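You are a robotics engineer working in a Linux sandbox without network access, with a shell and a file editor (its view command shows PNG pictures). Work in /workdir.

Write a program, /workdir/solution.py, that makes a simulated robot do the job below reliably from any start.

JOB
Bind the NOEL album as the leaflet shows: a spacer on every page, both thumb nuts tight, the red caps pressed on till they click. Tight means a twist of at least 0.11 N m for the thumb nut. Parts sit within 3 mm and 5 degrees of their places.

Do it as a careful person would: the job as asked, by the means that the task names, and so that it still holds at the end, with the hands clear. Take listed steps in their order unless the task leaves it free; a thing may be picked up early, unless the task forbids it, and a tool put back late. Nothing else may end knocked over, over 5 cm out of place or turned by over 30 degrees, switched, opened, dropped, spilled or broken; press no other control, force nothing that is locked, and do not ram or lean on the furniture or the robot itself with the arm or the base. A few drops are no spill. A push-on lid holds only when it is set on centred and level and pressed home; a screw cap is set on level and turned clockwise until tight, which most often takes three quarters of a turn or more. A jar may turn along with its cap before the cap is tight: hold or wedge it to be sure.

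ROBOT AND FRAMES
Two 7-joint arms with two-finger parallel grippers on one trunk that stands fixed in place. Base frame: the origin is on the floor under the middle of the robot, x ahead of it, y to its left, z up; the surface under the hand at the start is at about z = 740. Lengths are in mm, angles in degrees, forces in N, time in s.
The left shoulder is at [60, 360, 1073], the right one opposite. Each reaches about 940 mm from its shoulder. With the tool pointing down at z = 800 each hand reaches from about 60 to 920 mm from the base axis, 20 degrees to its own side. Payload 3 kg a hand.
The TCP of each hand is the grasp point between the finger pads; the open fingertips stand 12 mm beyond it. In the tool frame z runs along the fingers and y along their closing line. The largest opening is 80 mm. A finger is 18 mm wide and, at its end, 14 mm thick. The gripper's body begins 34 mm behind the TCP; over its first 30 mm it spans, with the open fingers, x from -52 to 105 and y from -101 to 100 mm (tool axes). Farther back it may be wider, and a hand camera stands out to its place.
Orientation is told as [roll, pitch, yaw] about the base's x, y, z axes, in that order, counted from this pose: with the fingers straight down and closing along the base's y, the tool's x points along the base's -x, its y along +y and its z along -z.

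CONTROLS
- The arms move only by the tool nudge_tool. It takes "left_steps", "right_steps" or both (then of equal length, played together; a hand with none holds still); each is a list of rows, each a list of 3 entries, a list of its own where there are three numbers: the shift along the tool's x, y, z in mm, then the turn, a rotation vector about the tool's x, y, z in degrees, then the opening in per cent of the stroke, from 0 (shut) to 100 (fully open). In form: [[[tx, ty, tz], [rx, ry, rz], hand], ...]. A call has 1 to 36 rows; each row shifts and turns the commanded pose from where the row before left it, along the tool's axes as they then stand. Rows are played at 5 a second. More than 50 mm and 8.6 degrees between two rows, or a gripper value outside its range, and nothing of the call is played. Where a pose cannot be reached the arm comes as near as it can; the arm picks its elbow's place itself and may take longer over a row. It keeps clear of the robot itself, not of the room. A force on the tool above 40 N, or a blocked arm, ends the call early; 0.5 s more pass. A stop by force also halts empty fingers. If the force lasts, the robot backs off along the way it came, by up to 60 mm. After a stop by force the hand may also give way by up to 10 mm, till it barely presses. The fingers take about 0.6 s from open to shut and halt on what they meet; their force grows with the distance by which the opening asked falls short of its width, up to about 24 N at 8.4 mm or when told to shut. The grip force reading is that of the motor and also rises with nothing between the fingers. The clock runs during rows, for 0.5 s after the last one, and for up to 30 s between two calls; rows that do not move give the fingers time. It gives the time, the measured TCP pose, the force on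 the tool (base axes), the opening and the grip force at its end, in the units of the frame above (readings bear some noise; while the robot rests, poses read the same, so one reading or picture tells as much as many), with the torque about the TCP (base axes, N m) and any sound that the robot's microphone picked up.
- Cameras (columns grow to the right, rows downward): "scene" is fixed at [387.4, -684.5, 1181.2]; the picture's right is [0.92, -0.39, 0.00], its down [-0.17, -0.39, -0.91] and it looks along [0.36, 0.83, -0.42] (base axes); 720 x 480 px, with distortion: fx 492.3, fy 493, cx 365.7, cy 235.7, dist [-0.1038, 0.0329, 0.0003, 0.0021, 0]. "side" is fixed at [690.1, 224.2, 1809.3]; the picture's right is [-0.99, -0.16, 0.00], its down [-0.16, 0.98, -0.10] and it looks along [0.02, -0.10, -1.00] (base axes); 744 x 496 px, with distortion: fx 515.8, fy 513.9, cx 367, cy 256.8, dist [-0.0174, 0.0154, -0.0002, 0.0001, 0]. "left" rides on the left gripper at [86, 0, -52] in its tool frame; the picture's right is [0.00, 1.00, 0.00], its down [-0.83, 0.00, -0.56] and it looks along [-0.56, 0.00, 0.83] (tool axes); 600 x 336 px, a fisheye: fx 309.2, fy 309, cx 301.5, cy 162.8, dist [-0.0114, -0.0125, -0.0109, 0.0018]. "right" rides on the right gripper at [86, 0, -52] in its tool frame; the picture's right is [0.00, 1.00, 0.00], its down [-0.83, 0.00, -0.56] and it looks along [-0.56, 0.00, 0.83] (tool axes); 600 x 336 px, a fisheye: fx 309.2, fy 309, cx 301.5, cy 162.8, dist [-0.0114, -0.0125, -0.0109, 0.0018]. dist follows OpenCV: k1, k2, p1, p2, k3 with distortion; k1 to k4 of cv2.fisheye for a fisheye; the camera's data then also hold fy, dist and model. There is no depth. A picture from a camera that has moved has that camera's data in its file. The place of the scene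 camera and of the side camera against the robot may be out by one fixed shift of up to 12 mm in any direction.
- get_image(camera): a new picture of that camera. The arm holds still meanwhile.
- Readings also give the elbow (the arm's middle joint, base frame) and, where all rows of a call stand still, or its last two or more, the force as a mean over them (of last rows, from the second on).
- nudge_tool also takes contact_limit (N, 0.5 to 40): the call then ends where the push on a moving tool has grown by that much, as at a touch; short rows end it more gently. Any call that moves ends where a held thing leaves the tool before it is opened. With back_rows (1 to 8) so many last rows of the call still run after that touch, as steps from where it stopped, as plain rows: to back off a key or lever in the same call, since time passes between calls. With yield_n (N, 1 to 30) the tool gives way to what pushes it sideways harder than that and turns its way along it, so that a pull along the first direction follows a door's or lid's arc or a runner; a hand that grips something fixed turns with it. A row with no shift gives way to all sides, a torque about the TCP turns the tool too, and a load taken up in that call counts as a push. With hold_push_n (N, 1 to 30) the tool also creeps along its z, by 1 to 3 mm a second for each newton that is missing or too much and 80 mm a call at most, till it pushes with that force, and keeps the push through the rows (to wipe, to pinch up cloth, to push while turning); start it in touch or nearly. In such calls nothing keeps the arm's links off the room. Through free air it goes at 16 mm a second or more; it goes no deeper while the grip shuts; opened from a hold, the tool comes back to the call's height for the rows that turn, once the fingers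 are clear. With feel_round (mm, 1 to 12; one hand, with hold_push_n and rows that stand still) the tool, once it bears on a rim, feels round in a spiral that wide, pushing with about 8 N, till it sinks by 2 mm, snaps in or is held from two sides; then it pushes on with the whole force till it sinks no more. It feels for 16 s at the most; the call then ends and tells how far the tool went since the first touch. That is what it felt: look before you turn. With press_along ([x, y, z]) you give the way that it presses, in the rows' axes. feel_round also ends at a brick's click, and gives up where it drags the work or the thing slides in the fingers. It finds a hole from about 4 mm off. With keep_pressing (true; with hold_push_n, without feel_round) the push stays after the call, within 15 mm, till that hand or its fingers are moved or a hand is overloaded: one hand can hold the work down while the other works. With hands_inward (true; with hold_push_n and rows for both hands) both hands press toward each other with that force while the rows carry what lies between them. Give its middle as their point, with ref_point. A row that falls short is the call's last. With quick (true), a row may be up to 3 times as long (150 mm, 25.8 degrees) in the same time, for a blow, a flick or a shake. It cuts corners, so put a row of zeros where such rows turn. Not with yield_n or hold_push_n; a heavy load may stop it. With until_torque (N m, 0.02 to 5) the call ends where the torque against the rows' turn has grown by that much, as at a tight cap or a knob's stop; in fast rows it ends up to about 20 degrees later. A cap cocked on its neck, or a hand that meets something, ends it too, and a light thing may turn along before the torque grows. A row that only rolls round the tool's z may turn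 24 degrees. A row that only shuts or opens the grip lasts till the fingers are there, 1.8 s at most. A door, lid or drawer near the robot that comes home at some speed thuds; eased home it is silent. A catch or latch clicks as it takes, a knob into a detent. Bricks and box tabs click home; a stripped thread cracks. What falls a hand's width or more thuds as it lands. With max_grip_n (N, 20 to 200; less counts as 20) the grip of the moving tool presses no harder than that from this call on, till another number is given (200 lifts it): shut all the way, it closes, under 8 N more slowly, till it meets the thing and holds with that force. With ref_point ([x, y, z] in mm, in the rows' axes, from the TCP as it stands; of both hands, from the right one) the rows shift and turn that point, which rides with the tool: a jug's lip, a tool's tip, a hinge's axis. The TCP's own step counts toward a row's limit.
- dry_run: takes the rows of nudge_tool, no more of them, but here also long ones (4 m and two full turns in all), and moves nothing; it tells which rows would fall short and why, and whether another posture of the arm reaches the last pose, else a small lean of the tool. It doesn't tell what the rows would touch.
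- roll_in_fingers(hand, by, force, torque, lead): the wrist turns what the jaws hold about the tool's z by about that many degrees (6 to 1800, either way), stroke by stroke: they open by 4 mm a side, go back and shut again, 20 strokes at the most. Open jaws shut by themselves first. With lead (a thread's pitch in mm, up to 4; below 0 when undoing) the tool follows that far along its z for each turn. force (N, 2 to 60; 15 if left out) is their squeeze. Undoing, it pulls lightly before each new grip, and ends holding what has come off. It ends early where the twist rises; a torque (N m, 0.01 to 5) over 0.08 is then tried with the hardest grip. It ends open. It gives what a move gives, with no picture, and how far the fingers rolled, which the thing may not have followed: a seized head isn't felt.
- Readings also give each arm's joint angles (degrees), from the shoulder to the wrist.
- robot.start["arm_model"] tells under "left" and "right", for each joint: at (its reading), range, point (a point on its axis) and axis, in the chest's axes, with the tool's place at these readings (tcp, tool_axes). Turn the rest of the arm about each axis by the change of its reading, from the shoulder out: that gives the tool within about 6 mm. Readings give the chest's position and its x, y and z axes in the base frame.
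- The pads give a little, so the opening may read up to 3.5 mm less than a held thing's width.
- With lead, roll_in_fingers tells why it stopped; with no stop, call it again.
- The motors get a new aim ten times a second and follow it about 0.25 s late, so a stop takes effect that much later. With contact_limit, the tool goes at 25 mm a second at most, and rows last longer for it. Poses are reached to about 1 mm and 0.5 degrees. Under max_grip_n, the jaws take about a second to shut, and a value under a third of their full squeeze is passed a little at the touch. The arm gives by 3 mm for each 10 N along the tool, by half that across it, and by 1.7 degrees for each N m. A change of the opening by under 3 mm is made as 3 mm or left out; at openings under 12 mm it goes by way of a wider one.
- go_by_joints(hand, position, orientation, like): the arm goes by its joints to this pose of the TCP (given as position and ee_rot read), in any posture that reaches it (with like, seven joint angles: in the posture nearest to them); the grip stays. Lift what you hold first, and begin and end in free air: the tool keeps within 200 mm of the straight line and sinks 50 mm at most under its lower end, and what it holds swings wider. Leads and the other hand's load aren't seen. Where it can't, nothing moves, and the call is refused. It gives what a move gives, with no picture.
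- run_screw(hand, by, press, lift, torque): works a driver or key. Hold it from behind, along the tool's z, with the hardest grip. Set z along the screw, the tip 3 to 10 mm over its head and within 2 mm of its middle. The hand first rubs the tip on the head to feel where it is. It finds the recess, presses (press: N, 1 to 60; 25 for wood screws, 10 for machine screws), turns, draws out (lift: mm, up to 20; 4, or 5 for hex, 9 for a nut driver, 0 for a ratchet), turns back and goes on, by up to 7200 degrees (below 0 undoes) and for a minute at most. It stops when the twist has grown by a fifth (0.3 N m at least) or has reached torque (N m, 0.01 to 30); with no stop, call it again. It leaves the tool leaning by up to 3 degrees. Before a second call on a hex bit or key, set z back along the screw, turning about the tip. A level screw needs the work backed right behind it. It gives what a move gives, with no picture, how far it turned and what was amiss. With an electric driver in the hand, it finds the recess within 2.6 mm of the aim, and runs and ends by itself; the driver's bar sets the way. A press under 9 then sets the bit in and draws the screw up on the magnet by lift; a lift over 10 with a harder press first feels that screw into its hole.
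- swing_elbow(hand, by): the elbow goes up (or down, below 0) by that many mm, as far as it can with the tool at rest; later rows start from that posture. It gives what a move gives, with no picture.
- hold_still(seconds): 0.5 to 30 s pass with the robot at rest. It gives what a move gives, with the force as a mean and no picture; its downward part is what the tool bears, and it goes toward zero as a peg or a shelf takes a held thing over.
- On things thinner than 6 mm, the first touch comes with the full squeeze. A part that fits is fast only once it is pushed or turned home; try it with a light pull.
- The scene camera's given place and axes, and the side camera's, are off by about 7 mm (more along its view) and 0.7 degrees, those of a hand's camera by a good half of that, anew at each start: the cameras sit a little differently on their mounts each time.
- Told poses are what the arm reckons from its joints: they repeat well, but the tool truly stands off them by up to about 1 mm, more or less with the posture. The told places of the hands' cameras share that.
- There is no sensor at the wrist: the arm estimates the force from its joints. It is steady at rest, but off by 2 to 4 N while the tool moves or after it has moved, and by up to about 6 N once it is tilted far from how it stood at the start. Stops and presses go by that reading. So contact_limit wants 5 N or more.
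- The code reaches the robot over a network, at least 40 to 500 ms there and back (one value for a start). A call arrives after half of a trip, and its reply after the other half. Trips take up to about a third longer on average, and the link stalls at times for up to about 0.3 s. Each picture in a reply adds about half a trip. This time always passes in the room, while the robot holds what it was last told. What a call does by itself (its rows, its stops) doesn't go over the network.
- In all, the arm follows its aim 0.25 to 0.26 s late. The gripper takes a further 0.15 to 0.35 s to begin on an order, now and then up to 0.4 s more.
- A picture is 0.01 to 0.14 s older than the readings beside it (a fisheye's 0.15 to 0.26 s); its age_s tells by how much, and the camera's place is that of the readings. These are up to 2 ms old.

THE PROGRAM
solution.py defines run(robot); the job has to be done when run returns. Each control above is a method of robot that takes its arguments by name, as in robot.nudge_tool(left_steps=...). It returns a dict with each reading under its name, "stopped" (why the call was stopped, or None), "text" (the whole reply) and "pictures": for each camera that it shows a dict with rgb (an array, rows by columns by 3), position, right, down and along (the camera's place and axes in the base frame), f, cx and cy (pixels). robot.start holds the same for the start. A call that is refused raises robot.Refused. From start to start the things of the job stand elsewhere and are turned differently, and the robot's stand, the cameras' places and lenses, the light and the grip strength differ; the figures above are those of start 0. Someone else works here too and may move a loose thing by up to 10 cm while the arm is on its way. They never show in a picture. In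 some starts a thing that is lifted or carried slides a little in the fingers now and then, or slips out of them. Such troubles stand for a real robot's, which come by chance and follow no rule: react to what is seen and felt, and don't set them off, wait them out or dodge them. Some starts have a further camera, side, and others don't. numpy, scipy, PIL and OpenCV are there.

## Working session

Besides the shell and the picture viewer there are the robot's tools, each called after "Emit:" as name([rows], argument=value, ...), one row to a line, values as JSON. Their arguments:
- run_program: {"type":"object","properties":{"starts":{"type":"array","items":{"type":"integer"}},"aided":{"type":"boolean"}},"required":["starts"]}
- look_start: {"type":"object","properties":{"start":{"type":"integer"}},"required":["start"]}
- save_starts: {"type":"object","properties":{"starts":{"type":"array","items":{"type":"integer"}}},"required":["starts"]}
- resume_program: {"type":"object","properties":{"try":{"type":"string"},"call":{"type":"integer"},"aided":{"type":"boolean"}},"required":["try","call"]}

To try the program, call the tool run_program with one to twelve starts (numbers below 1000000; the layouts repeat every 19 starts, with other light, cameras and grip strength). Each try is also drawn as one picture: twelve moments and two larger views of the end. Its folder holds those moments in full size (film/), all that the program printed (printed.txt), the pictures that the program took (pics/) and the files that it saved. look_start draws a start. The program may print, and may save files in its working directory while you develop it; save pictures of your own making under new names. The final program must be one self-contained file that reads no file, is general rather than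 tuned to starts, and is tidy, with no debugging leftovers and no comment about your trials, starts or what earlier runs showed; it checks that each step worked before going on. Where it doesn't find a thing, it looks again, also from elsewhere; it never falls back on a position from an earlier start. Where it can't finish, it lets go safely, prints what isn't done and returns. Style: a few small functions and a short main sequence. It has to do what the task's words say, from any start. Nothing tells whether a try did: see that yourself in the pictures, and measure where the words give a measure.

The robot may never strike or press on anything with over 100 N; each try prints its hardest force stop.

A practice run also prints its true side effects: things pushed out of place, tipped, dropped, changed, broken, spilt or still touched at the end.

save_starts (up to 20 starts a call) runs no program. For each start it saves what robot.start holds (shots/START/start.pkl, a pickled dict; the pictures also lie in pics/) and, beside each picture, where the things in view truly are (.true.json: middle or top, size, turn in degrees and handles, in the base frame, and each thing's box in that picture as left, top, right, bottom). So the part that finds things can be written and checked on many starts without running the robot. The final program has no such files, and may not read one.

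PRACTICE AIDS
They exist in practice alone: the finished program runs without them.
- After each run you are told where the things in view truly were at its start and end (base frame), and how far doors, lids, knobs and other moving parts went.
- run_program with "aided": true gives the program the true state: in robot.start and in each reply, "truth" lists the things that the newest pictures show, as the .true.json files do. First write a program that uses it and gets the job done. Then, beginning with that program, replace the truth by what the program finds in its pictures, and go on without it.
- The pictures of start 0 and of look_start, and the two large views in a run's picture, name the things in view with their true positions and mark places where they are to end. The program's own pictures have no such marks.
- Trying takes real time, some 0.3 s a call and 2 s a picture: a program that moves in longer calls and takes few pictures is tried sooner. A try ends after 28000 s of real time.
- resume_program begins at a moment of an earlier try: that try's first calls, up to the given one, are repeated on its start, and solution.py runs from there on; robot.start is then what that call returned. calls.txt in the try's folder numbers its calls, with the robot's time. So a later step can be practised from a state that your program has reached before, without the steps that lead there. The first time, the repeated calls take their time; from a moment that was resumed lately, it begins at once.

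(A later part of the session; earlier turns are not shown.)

```bash
cd /workdir && wc -l src/*.py && cat build.sh && cat src/f_job.py
```

```text
   296 src/a_geom.py
   242 src/b_vision.py
    36 src/base0.py
   234 src/c_hand.py
   184 src/d_bench.py
    82 src/d_measure.py
    11 src/e1.py
    43 src/e2.py
    23 src/e3.py
     8 src/e4.py
    75 src/e5.py
    29 src/e6.py
   149 src/e_plan.py
   469 src/f_job.py
    24 src/x1.py
    83 src/x2.py
    15 src/x3.py
     7 src/x4.py
    11 src/x5.py
     1 src/y_states.py
   129 src/z_dev.py
  2151 total
#!/bin/bash
# build.sh [dev|final] [extra files]
cd /workdir; m=$1; shift
if [ "$m" = final ]; then cat src/[a-h]_*.py > solution.py; else cat src/[a-h]_*.py src/z_dev.py "$@" > solution.py; fi
python3 -c "exec(compile(open('solution.py').read(),'solution.py','exec'))" && wc -l solution.py


# ------------------------------------------------------------------ the job

class Job:
    def __init__(self, robot):
        self.robot = robot
        self.hands = [Hand(robot, "left"), Hand(robot, "right")]
        self.hand = self.binder = self.bench = self.load = self.held = None
        self.level = 0.0

    def use(self, hand):
        """Let one hand work, with the other out of its way."""
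        for other in self.hands:
            if other is not hand:
                other.park()
        self.hand, hand.parked = hand, False
        return hand

    def go(self, goal):
        """Travel to a tool pose, just high enough to clear everything on the way."""
        hand, points = self.hand, underside(0, 80)
        if isinstance(self.load, Flat):
            points = np.vstack([points, carry(self.held, outline(self.load.ends, self.load.half, 0.1, -self.load.thick)[:, :3])])
        ground, need = self.bench.ground([self.load], 9), BOARD_TOP + 24 + FINGER
        for pose in hand.path(hand.pose, goal, 12):
            there = carry(pose, points)
            need = max(need, pose[2, 3] + (ground(there) - there[:, 2]).max() + 10)
        hand.travel(goal, need)

    # ---- finding things

    def overview(self, hand, along, across=-20):
        """A picture of the board from above."""
        spot = carry(self.bench.board.pose, [along, across, 255])
        self.use(hand).travel(frame(spot, 180) @ spin(y=25) @ DOWN, 900)
        return hand.look()

    def survey(self):
        """Calibrate both cameras and find all parts."""
        pictures = self.robot.start["pictures"]
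        bench = self.bench = Bench(find_board([hand.view(pictures[hand.name]) for hand in self.hands]))
        views = []
        for hand in self.hands[::-1]:
            yaw = calibrate(self.use(hand), bench.board.pose @ shift(-150 * hand.side, -35))
            bench.board.pose = frame(bench.board.pose[:3, 3], yaw)
            views += [self.overview(hand, -along * hand.side) for along in (340, 110)]
        doubt = (9, 9, 0.2, 0.05, 0.05, 0.3)
        rough, _ = fit(views[1], edges_of(bench.board), bench.board.pose, (21, 21, 0, 0, 0, 0), doubt)
        bench.move_board(refine(views, edges_of(bench.board), rough, doubt)[0])
        bench.find_flats(views, bench.flats, [yaw % 180])
        bench.note_rests()
        for part in bench.flats:
            self.locate(part)
        self.find_posts()
        for knob in bench.knobs:
            self.find_knob(knob, views, 0.6, [])

    def follow_board(self):
        """The board is loose: see where it has slid to."""
        board = self.bench.board
        view = self.overview(self.hand, -300 * self.hand.side)
        pose, agreed = fit(view, edges_of(board), board.pose, (15, 15, 0, 0, 0, 2), (9, 9, 0.2, 0.05, 0.05, 1))
        if agreed > 0.5:
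            self.bench.move_board(pose)

    def nearest(self, point):
        """The hands, the one that reaches a point more easily first."""
        return sorted(self.hands, key=lambda hand: -hand.slack(shift(*point) @ DOWN))

    def find_knob(self, knob, views, least, barren):
        """Look closely where pictures from above suggest a nut or cap. Places without it are noted as barren."""
        for likelihood, point in self.bench.knob_spots(views, knob)[:8]:
            if knob.pose is None and likelihood > least and all(norm(point - other) > 10 for other in barren):
                hand = self.use(self.nearest(point)[0])
                hand.opening = 45
                self.go(hand.leaning(frame(point + [0, 0, 56], hand.heading(point) - 20 * hand.side) @ DOWN, most=25))
                knob.pose = measure_knob(hand.look(), knob, frame(point), self.bench)
                barren.append(point)

    def locate(self, part, near=None):
        """Search for a part whose place is not known: first near a point, then all over."""
        bench, barren = self.bench, []
        rounds = [(0.56, (300, 80, -80, -300), -20), (0.48, (400, 220, 20, -160, -340), -90), (0.3, (360, 130, -130, -340), 30)]
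        if near is not None:
            along = np.clip(carry(inv(bench.board.pose), near)[0], -380, 380)
            rounds.insert(0, (0.6, (along - 35, along + 35), -40))
        for least, alongs, across in rounds:
            if part.pose is not None:
                return
            views = []
            for along in alongs:
                side = np.sign(carry(bench.board.pose, [along, 0, 0])[1] + 120 * self.hand.side)
                views.append(self.overview(self.hands[int(side < 0)], along, across))
            if isinstance(part, Flat):
                bench.find_flats(views, [part])
            else:
                self.find_knob(part, views, least, barren)
        if part.pose is None:
            raise Trouble(f"the {part.name} was not found")

    def find_posts(self):
        """Measure the back cover from close by; the hand that reaches its posts best will bind."""
        back = self.bench.back
        ends = [back.pose, back.pose @ shift(2 * back.middle) @ spin(z=180)]
        for end in sorted(ends, key=lambda pose: -pose[:3, 0] @ self.bench.board.pose[:3, 0]):
            goal = end @ shift(50, 0, 65) @ DOWN
            self.binder = self.use(max(self.hands, key=lambda hand: hand.slack(goal)))
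            self.binder.travel(self.binder.leaning(goal), 840)
            view = self.binder.look()
            pose, agreed = fit(view, edges_of(back), end, (6, 6, 0, 0, 0, 1.5), (5, 5, 2, 0.3, 0.3, 2))
            if min(agreed, refine([view], lambda eye: post_edges(eye, 2), pose, [0.3] * 6)[1]) > 0.4:
                back.pose = levelled(pose)
                return
        raise Trouble("the posts were not found")

    def inspect(self, part, grip):
        """Look at a loose part from just above a grip. Tells whether it lies about as was thought."""
        hand, before = self.hand, part.pose
        hand.opening = part.width + SPARE if isinstance(part, Flat) else 45
        lying = isinstance(part, Knob) and abs(part.pose[2, 2]) < 0.5
        self.go(end_on(hand, part) if lying else hand.leaning(shift(z=30) @ part.pose @ grip))
        view = hand.look()
        part.pose = (measure_flat if isinstance(part, Flat) else measure_knob)(view, part, before, self.bench)
        if part.pose is None:
            self.locate(part, before[:3, 3])
            return False
        if part is self.bench.cover:
            part.pattern = tints(view, part, part.pose)
        change = six_of(inv(before) @ part.pose)
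        return norm(change[:3]) < 7 and norm(change[3:]) < 8 and serves(hand, self.bench.ground([part]), part, part.pose @ grip, 1)

    # ---- moving things

    def pick(self, part, grip):
        hand, bench, goal = self.hand, self.bench, part.pose @ grip
        hand.opening = part.width + SPARE
        hand.move(shift(z=15) @ goal, pace=15, rest=1)
        bare = isinstance(part, Flat) and goal[2, 3] - FINGER < BOARD_TOP + 1.5
        if not (hand.feel(shift(z=-3) @ goal, 5, pace=2) if bare else hand.feel(goal)):
            hand.settle([0, 0, 0], goal[:3, 3], 0.7)
        elif hand.pose[2, 3] < goal[2, 3] + 1.5:
            hand.lift(0.5)
        else:
            bench.note_bump(hand.pose, hand.width)
            raise Trouble(f"the fingers met something beside the {part.name}")
        hand.grip(0)
        if not hand.holds(part):
            raise Trouble(f"the fingers missed the {part.name}")
        self.load, self.held, part.fallen, bench.bumps = part, inv(hand.pose) @ part.pose, False, []
        if isinstance(part, Knob):
            self.check_load(hand.look())
        hand.lift(22)
        if isinstance(part, Flat):
            self.check_load(hand.look())

    def check_load(self, view):
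        """Measure how the part sits in the fingers."""
        hand, part = self.hand, self.load
        if not hand.holds(part):
            raise Trouble(f"the {part.name} is not in the fingers")
        pose, agreed = (measure_held_flat if isinstance(part, Flat) else measure_held_knob)(view, part, self.held)
        if agreed < 0.4:
            raise Trouble(f"the {part.name} sits badly in the fingers")
        self.held = inv(hand.pose) @ pose

    def release(self, rise=30):
        self.hand.grip(self.load.width + SPARE - 2)
        self.load = None
        self.hand.lift(rise)

    def put(self, pose, stand):
        """Set the load down in a pose, from which it comes to stand in another."""
        hand = self.hand
        self.go(hand.leaning(shift(z=14) @ pose @ inv(self.held)))
        with contextlib.suppress(Trouble):
            self.check_load(hand.look())
        hand.feel(shift(z=0.4) @ hand.leaning(pose @ inv(self.held)), 6)
        self.load.pose = stand
        self.release()

    def relay(self, part, finals):
        """Bring a part to a better place, if there is a way to. It stays if it is not where it was thought."""
        plan = relay_plan(self.bench, self.nearest(part.centre), self.binder, part, finals)
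        if plan:
            hand, grip, release, stand = plan
            self.use(hand)
            if self.inspect(part, grip):
                self.pick(part, grip)
                self.put(release, stand)
        return plan is not None

    def make_room(self, part):
        """Move the nut or cap that is most in the way of a part, or else the part itself."""
        bench = self.bench
        busy = bench.busy([])
        knobs = [knob for knob in bench.known(bench.flats + bench.rests + bench.bound)
                 if busy(knob.centre) or norm(knob.centre - part.centre) < 45]
        if bench.bumps:
            bench.bumps = []
        elif not any(self.relay(knob, []) for knob in sorted(knobs, key=lambda knob: norm(knob.centre - part.centre))):
            raise Trouble(f"there is no way to take the {part.name}")

    def fetch(self, part, seat):
        """Get a part into the binding hand, held so that it can go to its seat."""
        finals = final_grips(self.binder, part, seat)
        for _ in range(10):
            self.locate(part)
            if isinstance(part, Flat) and part.middle == 0 and part.pose[:3, 0] @ seat[:3, 0] < 0:
                part.pose = part.pose @ spin(z=180)
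            grip = first_serving(self.binder, self.bench.ground([part]), part, part.pose, finals)
            if grip is not None:
                self.use(self.binder)
                if self.inspect(part, grip):
                    return self.pick(part, grip)
            elif not self.relay(part, finals):
                self.make_room(part)
        raise Trouble(f"the {part.name} could not be fetched")

    # ---- mishaps

    def let_go(self):
        """Put back what the hand still holds and get it clear. Gives the part that it has lost, if any."""
        hand, part = self.hand, self.load
        if part and hand.holds(part):
            hand.grip(0)
        if part and hand.holds(part):
            return self.put(part.pose, part.pose)
        if part:
            self.load, part.pose, part.fallen = None, None, True
        hand.grip(max(hand.opening, hand.width + 10))
        hand.lift(30)
        return part

    def recover(self):
        spot = self.hand.pose[:3, 3]
        lost = self.let_go()
        self.follow_board()
        if lost:
            self.locate(lost, spot)

    def attempt(self, action, *args):
        """Carry out a step, again if it goes wrong. Tells whether it was done."""
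        for tries in range(10):
            try:
                if tries:
                    self.recover()
                action(*args)
                return True
            except (Trouble, self.robot.Refused) as trouble:
                print("Mishap:", trouble)
        return False

    def stand_clear(self):
        with contextlib.suppress(Trouble, self.robot.Refused):
            self.let_go()
            self.hand.park()

    # ---- binding

    def aim(self, pose, lowest):
        """The tool pose that holds the load in a pose, leant enough to go on down to the lowest one."""
        tool = self.hand.leaning(lowest @ inv(self.held), lowest[:3, 3])
        return self.hand.leaning(shift(*pose[:3, 3] - lowest[:3, 3]) @ tool, pose[:3, 3])

    def follow_album(self, view, base):
        """The album has play in its jig: see where the posts or the front cover now are."""
        bench = self.bench
        view = view.without((part.pose, part.extent) for part in bench.bound if part in [bench.label, *bench.knobs])
        if self.load:
            view.hide(self.hand.pose @ self.held, *self.load.extent)
        for reach in (5, 14):
            if base is bench.cover:
                pose, agreed = trace(view, base, base.pose, reach + 1)
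            else:
                posts = functools.partial(post_edges, bottom=self.level + 1)
                pose, agreed = fit(view, posts, base.pose, (reach, reach, 0, 0, 0, 0), (4, 4, 0.7, 0.05, 0.05, 0.4))
            if agreed > 0.35:
                return bench.move_album(levelled(pose) @ inv(base.pose))
        raise Trouble("the album is not where it was")

    def hover(self, base, seat, over, aside):
        """Sight the load and the pins from aside, then hold it just over them. The poses are in the base's frame."""
        hand = self.hand
        self.go(self.aim(base.pose @ shift(*aside) @ over, base.pose @ seat))
        view = hand.look()
        self.check_load(view)
        self.follow_album(view, base)
        goal = self.aim(base.pose @ shift(z=2.5) @ over, base.pose @ seat)
        hand.move(goal, pace=12, rest=2)
        hand.settle(self.held[:3, 3], (goal @ self.held)[:3, 3])

    def thread(self, part, base, seat, tips, aside):
        """Lower a flat part over two pins of the base. The seat and the pins' tips are in the base's frame."""
        hand, over = self.hand, shift(z=tips + part.thick - seat[2, 3]) @ seat
        for _ in range(4):
            self.hover(base, seat, over, aside)
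            hand.feel(shift(z=-6.5) @ hand.pose, 6, pace=2)
            self.check_load(hand.look())
            if (inv(base.pose @ over) @ hand.pose @ self.held)[2, 3] < -2.2:
                break
            hand.lift(10)
        else:
            raise Trouble(f"the {part.name} did not go onto its pins")
        self.lower(part, base.pose @ seat)
        self.release(35)
        self.check_seat(part)

    def lower(self, part, seat):
        """Slide the flat part in the fingers down its pins, from a little aside if it catches."""
        hand, goal = self.hand, self.aim(seat, seat)
        goal = shift(z=max(0.6, 1.0 - gap(self.bench.ground([part], 0.5), goal, part))) @ goal
        for aside in ((0, 0), (0.8, 0), (-0.8, 0), (0, 0.8), (0, -0.8)):
            if hand.pose[2, 3] < goal[2, 3] + 1.5:
                break
            if any(aside):
                hand.move(shift(*(goal - hand.pose)[:2, 3] + aside, 2) @ hand.pose)
            hand.feel(shift(*aside) @ goal, 10, pace=5, rest=0)
        part.pose = seat

    def check_seat(self, part):
        """See that a flat part has come down into its seat, and take it as part of the album."""
        for _ in range(2):
            pose, agreed = measure_seated(self.hand.look(), part)
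            if agreed > 0.35 and pose[2, 3] < part.pose[2, 3] + 3:
                part.pose = levelled(pose) if part is self.bench.cover else part.pose
                return self.bench.bound.append(part)
            self.hand.lift(15)
        part.pose = pose if agreed > 0.5 else part.pose
        raise Trouble(f"the {part.name} does not lie in its seat")

    def stack(self, part):
        """Put a page, a spacer or the front cover on the posts."""
        back, seat = self.bench.back, shift(z=self.level + part.thick)
        self.fetch(part, back.pose @ seat)
        self.thread(part, back, seat, POST, (24, 0, 6))
        self.level += part.thick

    def label(self):
        """Put the label on the front cover's brads."""
        label, cover = self.bench.label, self.bench.cover
        seat = shift(np.mean(BRADS), 0, label.thick)
        self.fetch(label, cover.pose @ seat)
        self.thread(label, cover, seat, BRAD, (30, 0, 25))

    def set_on(self, knob, seat, tip):
        """Bring the nut or cap in the fingers down until it touches its pin. The seat is in the front cover's frame."""
        hand, held = self.hand, self.held
        away = -22 * (seat @ inv(held))[:2, 0]
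        self.hover(self.bench.cover, seat, shift(z=tip - seat[2, 3]) @ seat, (*away, 12))
        self.check_load(hand.look())
        if (self.held - held)[0, 3] > 0.9:  # to the camera, sliding down looks like a shift along the tool's x
            raise Trouble(f"the {knob.name} slid in the fingers")
        hand.feel(shift(z=-8) @ hand.pose, 5, pace=1.5)

    def leave(self, knob, tip):
        """Take the nut or cap in the fingers as part of the album, if it has gone over the tip of its pin."""
        pose = self.hand.pose @ self.held
        if pose[2, 3] > self.bench.cover.pose[2, 3] + tip - 0.3:
            raise Trouble(f"the {knob.name} did not go onto its pin")
        knob.pose = levelled(pose)
        self.bench.bound.append(knob)
        self.hand.grip(knob.width + SPARE - 2)
        self.load = None

    def gauge(self, knob, spot):
        """How high a nut or cap stands over its seat at a spot of the front cover."""
        bench, hand = self.bench, self.use(self.binder)
        if norm((hand.pose - knob.pose)[:3, 3]) > 50:
            hand.opening = 30
            self.go(hand.leaning(bench.cover.pose @ frame(spot) @ shift(z=45) @ DOWN))
        for _ in range(2):
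            view = hand.look()
            self.follow_album(view, bench.cover)
            seat = bench.cover.pose @ frame(spot)
            pose, agreed = fit(view, edges_of(knob), seat @ shift(z=2.5), (0, 0, 3, 0, 0, 0), (0.3, 0.3, 3, 0.1, 0.1, 0.1))
            if agreed > 0.4:
                knob.pose = shift(z=max(0, pose[2, 3] - seat[2, 3])) @ seat
                return pose[2, 3] - seat[2, 3]
            hand.lift(20)
        bench.bound.remove(knob)
        knob.fallen = True
        raise Trouble(f"the {knob.name} is not on its pin")

    def start_nut(self, nut, spot):
        """Set a thumb nut on the post at a spot of the front cover and give it its first turn."""
        hand, cover = self.binder, self.bench.cover
        axis = screwing_axis(hand, cover.pose @ frame(spot))
        self.fetch(nut, axis)
        angle, start = longest_stroke(hand, axis, inv(self.held))
        seat = inv(cover.pose) @ start
        self.set_on(nut, seat, STUD)
        hand.screw(cover.pose @ seat, angle, 1.2)
        self.leave(nut, STUD)

    def regrip(self, nut, spot):
        """Take a nut that is on its post anew. Gives its height, its axis and the angle that the hand can turn."""
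        hand, cover = self.binder, self.bench.cover
        axis = screwing_axis(hand, cover.pose @ frame(spot))
        grips = [knob_grip(3 - pitch / 7, pitch) for pitch in (0, -4, -8, -12, -16)]
        angle, start, grip = max(((*longest_stroke(hand, axis, grip), grip) for grip in grips), key=lambda plan: plan[0])
        start = inv(cover.pose) @ start
        hand.move(shift(z=(nut.pose - axis)[2, 3]) @ cover.pose @ start @ grip, pace=10, rest=2)
        height = self.gauge(nut, spot)
        hand.settle([0, 0, 0], (shift(z=max(height, 0)) @ cover.pose @ start @ grip)[:3, 3])
        hand.grip(0)
        return height, cover.pose @ start, angle

    def screw(self, nut, spot):
        """Screw a thumb nut down until two more turns hardly lower it, and the hand feels a twist well over the one asked."""
        hand, turned, heights = self.binder, 0, {}
        if nut not in self.bench.bound:
            self.start_nut(nut, spot)
        else:
            self.gauge(nut, spot)
        while turned < 5500:
            heights[turned], axis, angle = self.regrip(nut, spot)
            earlier = [height for then, height in heights.items() if then <= turned - 700]
            down = heights[turned] < 1.6 and earlier and earlier[-1] < heights[turned] + 0.7
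            stalled = hand.screw(axis, angle, 1.2 * (heights[turned] > 3.6), **({"until_torque": 0.16} if down else {}))
            hand.grip(nut.width + SPARE - 2)
            if down and stalled:
                hand.lift(30)
                return self.follow_board()
            turned += max(angle, 60)
        raise Trouble("the thumb nut does not get tight")

    def press(self, cap, spot):
        """Press a cap onto the brad at a spot of the front cover until it clicks."""
        hand, cover, clicks = self.binder, self.bench.cover, self.binder.clicks
        seats = [frame(spot, yaw) for yaw in range(0, 360, 10)]
        if cap not in self.bench.bound:
            self.fetch(cap, cover.pose @ frame(spot))
            seat = easiest_seat(hand, self.bench.ground([cap]), cap, [cover.pose @ seat for seat in seats], inv(self.held))
            self.set_on(cap, inv(cover.pose) @ seat, BRAD)
            hand.push(28)
            self.leave(cap, BRAD)
            hand.lift(20)
        for tries in range(4):
            if self.gauge(cap, spot) < 0.9 and (hand.clicks > clicks or tries > 1):
                return
            self.tap(cap, spot)
        raise Trouble("the cap does not click home")

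    def tap(self, cap, spot):
        """Press on the top of a cap with the fingers shut."""
        hand, tips = self.use(self.binder), shift(z=cap.height + FINGER) @ DOWN
        seats = [cap.pose @ spin(z=yaw) for yaw in range(0, 360, 10)]
        goal = hand.leaning(easiest_seat(hand, self.bench.ground(), cap, seats, tips) @ tips, cap.centre)
        hand.opening = 0
        hand.travel(shift(z=4) @ goal, goal[2, 3] + 8)
        hand.feel(shift(z=-3) @ goal, 5, pace=1.5)
        hand.push(30)
        hand.lift(12)
        hand.grip(30)


def run(robot):
    job = Job(robot)
    surveyed, bench = job.attempt(job.survey), job.bench
    spacers = sorted(bench.spacers, key=lambda spacer: -job.binder.side * spacer.centre[1]) if surveyed else bench.spacers
    steps = [(part, job.stack, part) for part in [*itertools.chain(*zip(bench.pages, spacers)), bench.cover]]
    steps += [(nut, job.screw, nut, (0, y, 0)) for nut, y in zip(bench.nuts, (-PITCH, PITCH))]
    steps += [(bench.label, job.label)]
    steps += [(cap, job.press, cap, (x, 0, bench.label.thick)) for cap, x in zip(bench.caps, BRADS)]
    while surveyed and steps and job.attempt(*steps[0][1:]):
        steps.pop(0)
    job.stand_clear()
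    print("Not done: " + ", ".join(part.name for part, *_ in steps) if steps else "The album is bound.")
```

```bash
cd /workdir && cat src/a_geom.py
```

```text
"""Bind the NOEL album. Lengths are in mm, angles in degrees, poses are 4x4 matrices."""
import contextlib
import copy
import functools
import itertools
from dataclasses import dataclass

import cv2
import numpy as np
from scipy import ndimage, optimize
from scipy.spatial.transform import Rotation

inv, norm = np.linalg.inv, np.linalg.norm


class Trouble(Exception):
    """A step did not go as planned."""


# ------------------------------------------------------------------ poses

def shift(x=0.0, y=0.0, z=0.0):
    pose = np.eye(4)
    pose[:3, 3] = x, y, z
    return pose


def spin(x=0.0, y=0.0, z=0.0):
    pose = np.eye(4)
    pose[:3, :3] = Rotation.from_rotvec([x, y, z], degrees=True).as_matrix()
    return pose


def step(six):
    return shift(*six[:3]) @ spin(*six[3:])


def six_of(pose):
    return np.r_[pose[:3, 3], Rotation.from_matrix(pose[:3, :3]).as_rotvec(degrees=True)]


def frame(point, yaw=0.0):
    return shift(*point) @ spin(z=yaw)


def carry(pose, points):
    return np.asarray(points, float) @ pose[:3, :3].T + pose[:3, 3]


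def about(point, turn):
    """The motion that applies a turn about a fixed point."""
    return shift(*point) @ turn @ shift(*-np.asarray(point))


def lean_and_yaw(pose):
    """Split an orientation into spin(*lean) @ spin(z=yaw), with a level lean vector."""
    axis = np.cross([0, 0, 1], pose[:3, 2])
    lean = axis / (norm(axis) + 1e-12) * tilt_of(pose)
    level = spin(*-lean) @ pose
    return lean, np.degrees(np.arctan2(level[1, 0], level[0, 0]))


def tilt_of(pose):
    return np.degrees(np.arccos(np.clip(pose[2, 2], -1, 1)))


def yaw_of(pose):
    return np.degrees(np.arctan2(pose[1, 0], pose[0, 0]))


def levelled(pose):
    return frame(pose[:3, 3], yaw_of(pose))


def wrap(angle):
    return (angle + 180) % 360 - 180


DOWN = spin(y=180)  # turns a frame with z up into a tool frame that points down


# ------------------------------------------------------------------ the kit

BOARD_TOP, TABLE_TOP = 746.0, 740.0  # each hand shifts its heights so that these hold
BOARD_SIZE, GRID = (840, 300), 25.4
REST = 7.0            # height of the rests on which the flat parts are laid out
PITCH = 21.0          # half the distance between two holes, posts or brads
POST, BRAD = 35.5, 7.0  # their heights
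STUD, LEAD = 6.0, 0.8   # how far the posts stand out of the front cover; the lead of their thread
BRADS = (32.0, 74.0)  # how far the brads stand from the front cover's holes
PEGS = ((355, -117), (305, -117), (330, -74), (280, -74))  # on the board, from its middle
BLUE, WHITE, DARK = (81, 94, 101), (240, 238, 228), (25, 28, 30)


@dataclass(eq=False)
class Flat:
    """A flat part. Its origin is on its top face between the holes; x runs to the free end."""
    name: str
    ends: tuple
    half: float
    thick: float
    colour: tuple
    corner: float = 4.0
    holes: tuple = ((0, -PITCH), (0, PITCH))
    photo: tuple = None
    raised: tuple = ()
    pattern: np.ndarray = None
    pose: np.ndarray = None
    fallen: bool = False

    @property
    def middle(self):
        return sum(self.ends) / 2

    @property
    def centre(self):
        return carry(self.pose, [self.middle, 0, 0])

    @property
    def width(self):
        return 2 * self.half

    @property
    def extent(self):
        return self.ends, (-self.half, self.half), (-self.thick, 0)

    def boxes(self):
        """Boxes that cover the part, each as x from, x to, y from, y to and top."""
        return [(*self.ends, -self.half, self.half, 0), *self.raised]


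@dataclass(eq=False)
class Knob:
    """A nut or a cap. Its origin is at its mouth; z runs to the closed end."""
    name: str
    radius: float
    height: float
    hues: tuple  # from and to of log(red / green), and of log(red / blue)
    pose: np.ndarray = None
    fallen: bool = False

    @property
    def centre(self):
        return carry(self.pose, [0, 0, self.height / 2])

    @property
    def width(self):
        return 2 * self.radius

    @property
    def extent(self):
        return (-self.radius, self.radius), (-self.radius, self.radius), (0, self.height)

    @property
    def upright(self):
        return tilt_of(self.pose) < 20

    def discord(self, colours):
        """How far the colours of some pixels are from its own."""
        logs = np.log(colours + 10)
        hues = np.percentile(logs[:, :1] - logs[:, 1:], 65, axis=0)
        return norm(hues - np.clip(hues, *np.transpose(self.hues)))

    def posed(self, point, yaw, tilt, clear=0.0):
        """Its pose over a point of the floor, with the closed end tilted toward yaw."""
        rise = self.height / 2 * abs(np.cos(np.radians(tilt))) + self.radius * np.sin(np.radians(tilt))
        return frame(point, yaw) @ shift(z=rise + clear) @ spin(y=tilt) @ shift(z=-self.height / 2)


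def page(letter, length, colour):
    photo = (18, length - 46)
    return Flat(f"page {letter}", (-12, length - 12), 30, 3, colour, photo=photo, raised=[(*photo, -22, 22, 3)])


def make_kit():
    jig = [(4, 34, -41, 41, 1), (174, 204, -41, 41, 1), (-23, 231, -13, 13, 1)]
    posts = [(-3, 3, y - 3, y + 3, POST) for y in (-PITCH, PITCH)]
    back = Flat("back cover", (-12, 220), 30, 2.5, (175, 70, 75), corner=0.1, holes=(), raised=jig + posts)
    pages = [page("L", 228, (65, 135, 80)), page("E", 196, (215, 135, 135)),
             page("O", 164, (115, 165, 210)), page("N", 132, (215, 175, 80))]
    spacers = [Flat("spacer", (-12, 12), 30, 3.5, (220, 190, 140)) for _ in pages]
    cover = Flat("front cover", (-12, 88), 30, 3, (220, 212, 208), raised=[(x - 3, x + 3, -3, 3, BRAD) for x in BRADS])
    label = Flat("label", (-29, 29), 14, 2, (215, 185, 100), corner=9,
                 holes=((-PITCH, 0), (PITCH, 0)))
    return back, pages, spacers, cover, label


def ring(centre, radius, z, count):
    """Points and tangents of a level circle."""
    a = (np.arange(count) + 0.5) * 2 * np.pi / count
    return np.c_[centre[0] + radius * np.cos(a), centre[1] + radius * np.sin(a), np.full(count, z),
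                 -np.sin(a), np.cos(a), np.zeros(count)]


def line(a, b, spacing=2.0):
    a, b = np.array(a, float), np.array(b, float)
    count = max(1, int(norm(b - a) / spacing))
    points = a + np.outer((np.arange(count) + 0.5) / count, b - a)
    return np.c_[points, np.tile((b - a) / norm(b - a), (count, 1))]


def outline(ends, half, corner, z):
    """Points and tangents of a rounded rectangle, anticlockwise."""
    (x0, x1), y, r = ends, half, corner
    pieces = [line((x0 + r, -y, z), (x1 - r, -y, z)), line((x1, r - y, z), (x1, y - r, z)),
              line((x1 - r, y, z), (x0 + r, y, z)), line((x0, y - r, z), (x0, r - y, z))]
    count = int(r * 0.8)
    if count:
        for k, centre in enumerate([(x1 - r, y - r), (x0 + r, y - r), (x0 + r, r - y), (x1 - r, r - y)]):
            pieces.append(ring(centre, r, z, 4 * count)[k * count:(k + 1) * count])
    return np.vstack(pieces)


def facing(edges, eye):
    """Those edge points of an anticlockwise outline whose wall the eye sees."""
    outward = np.c_[edges[:, 4], -edges[:, 3]]
    return edges[(outward * (eye[:2] - edges[:, :2])).sum(1) > 0]


def flanks(centre, radius, z0, z1, eye, spacing=1.0):
    """The two lines along which an upright cylinder stands out against its background."""
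    to_eye = eye[:2] - centre
    a = np.arctan2(to_eye[1], to_eye[0])
    b = np.arccos(min(1.0, radius / norm(to_eye)))
    feet = [centre + radius * np.array([np.cos(c), np.sin(c)]) for c in (a - b, a + b)]
    return np.vstack([line((*foot, z0), (*foot, z1), spacing) for foot in feet])


def flat_edges(part, eye):
    """The edges of a flat part as seen from eye (in its frame), as rows of point and tangent."""
    pieces = [outline(part.ends, part.half, part.corner, 0),
              facing(outline(part.ends, part.half, part.corner, -part.thick), eye)]
    pieces += [ring(hole, 2.9, 0, 24) for hole in part.holes]
    if part.photo:
        pieces += [outline(part.photo, 22, 0.1, 3), facing(outline(part.photo, 22, 0.1, 0), eye)]
    if part.name == "label":
        pieces += [outline((-13.5, 13.5), 10.5, 1.5, 0)]
    if part.name == "back cover":
        pieces += [post_edges(eye, 2)]
    if part.name == "front cover":
        pieces += [piece for x in BRADS for piece in (flanks(np.array([x, 0]), 2.2, 0.5, BRAD - 1, eye), ring((x, 0), 1.6, BRAD, 12))]
    return np.vstack(pieces)


def post_edges(eye, bottom):
    pieces = []
    for post in np.array([[0, -PITCH], [0, PITCH]]):
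        tip = ring(post, 1.6, POST, 12)
        pieces += [flanks(post, 2.5, bottom, POST - 1.5, eye), facing(tip, 2 * np.r_[post, 0] - eye)]
    return np.vstack(pieces)


def knob_edges(knob, eye):
    r, h, axis, bevel = knob.radius, knob.height, np.zeros(2), 0.14 * knob.radius
    pieces = [flanks(axis, r, 1, h - bevel, eye), facing(ring(axis, r, h - bevel, 40), eye)]
    if eye[2] > h:
        pieces += [ring(axis, r - bevel, h, 48)]
    if eye[2] < 0:
        pieces += [ring(axis, r - 0.3, 0, 48), ring(axis, 2.7, 0, 16)]
    else:
        pieces += [facing(ring(axis, r, 0.3, 24), eye)]
    return np.vstack(pieces)


def edges_of(part):
    return lambda eye: (knob_edges if isinstance(part, Knob) else flat_edges)(part, eye)


def sketch(part, res, rim):
    """A rough picture of a flat part on the board, from above; rows run along its x."""
    fine = 4
    size = np.ceil(np.array([part.ends[1] - part.ends[0] + 2 * rim, 2 * (part.half + rim)]) / res).astype(int)
    x, y = [(np.arange(n * fine) - (n * fine - 1) / 2) * res / fine for n in size]
    x, y = np.meshgrid(x + part.middle, y, indexing="ij")

    def box(x0, x1, y0, y1):
        return (x > x0) & (x < x1) & (y > y0) & (y < y1)

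    picture = np.full(x.shape + (3,), BLUE, np.float32)
    picture[box(*part.ends, -part.half, part.half)] = part.colour
    if part.photo:
        x0, x1 = part.photo
        picture[box(x0, x1, -22, 22)] = WHITE
        picture[box(x0 + 1.5, x1 - 1.5, -20.5, 20.5)] = 150, 120, 70
        picture[box(x0 + 1.5, x1 - 1.5, -20.5, -9)] = 85, 70, 60
        picture[box(x1 + 5, x1 + 30, -20, 20)] = (np.array(part.colour) + WHITE) / 2
    if part.name == "label":
        picture[box(-13.5, 13.5, -10.5, 10.5)] = WHITE
        picture[np.hypot(x, y) < 7.5] = 220, 150, 150
    if part.name == "back cover":
        x, y = np.abs(x - part.middle), np.abs(y)
        picture[box(71, 101, 30.5, 40.5) | box(116.5, 126.5, -1, 13.5)] = 225, 180, 115
    for hole in part.holes:
        picture[np.hypot(x - hole[0], y - hole[1]) < 3] = DARK
    return cv2.resize(picture, tuple(size[::-1]), interpolation=cv2.INTER_AREA)
```

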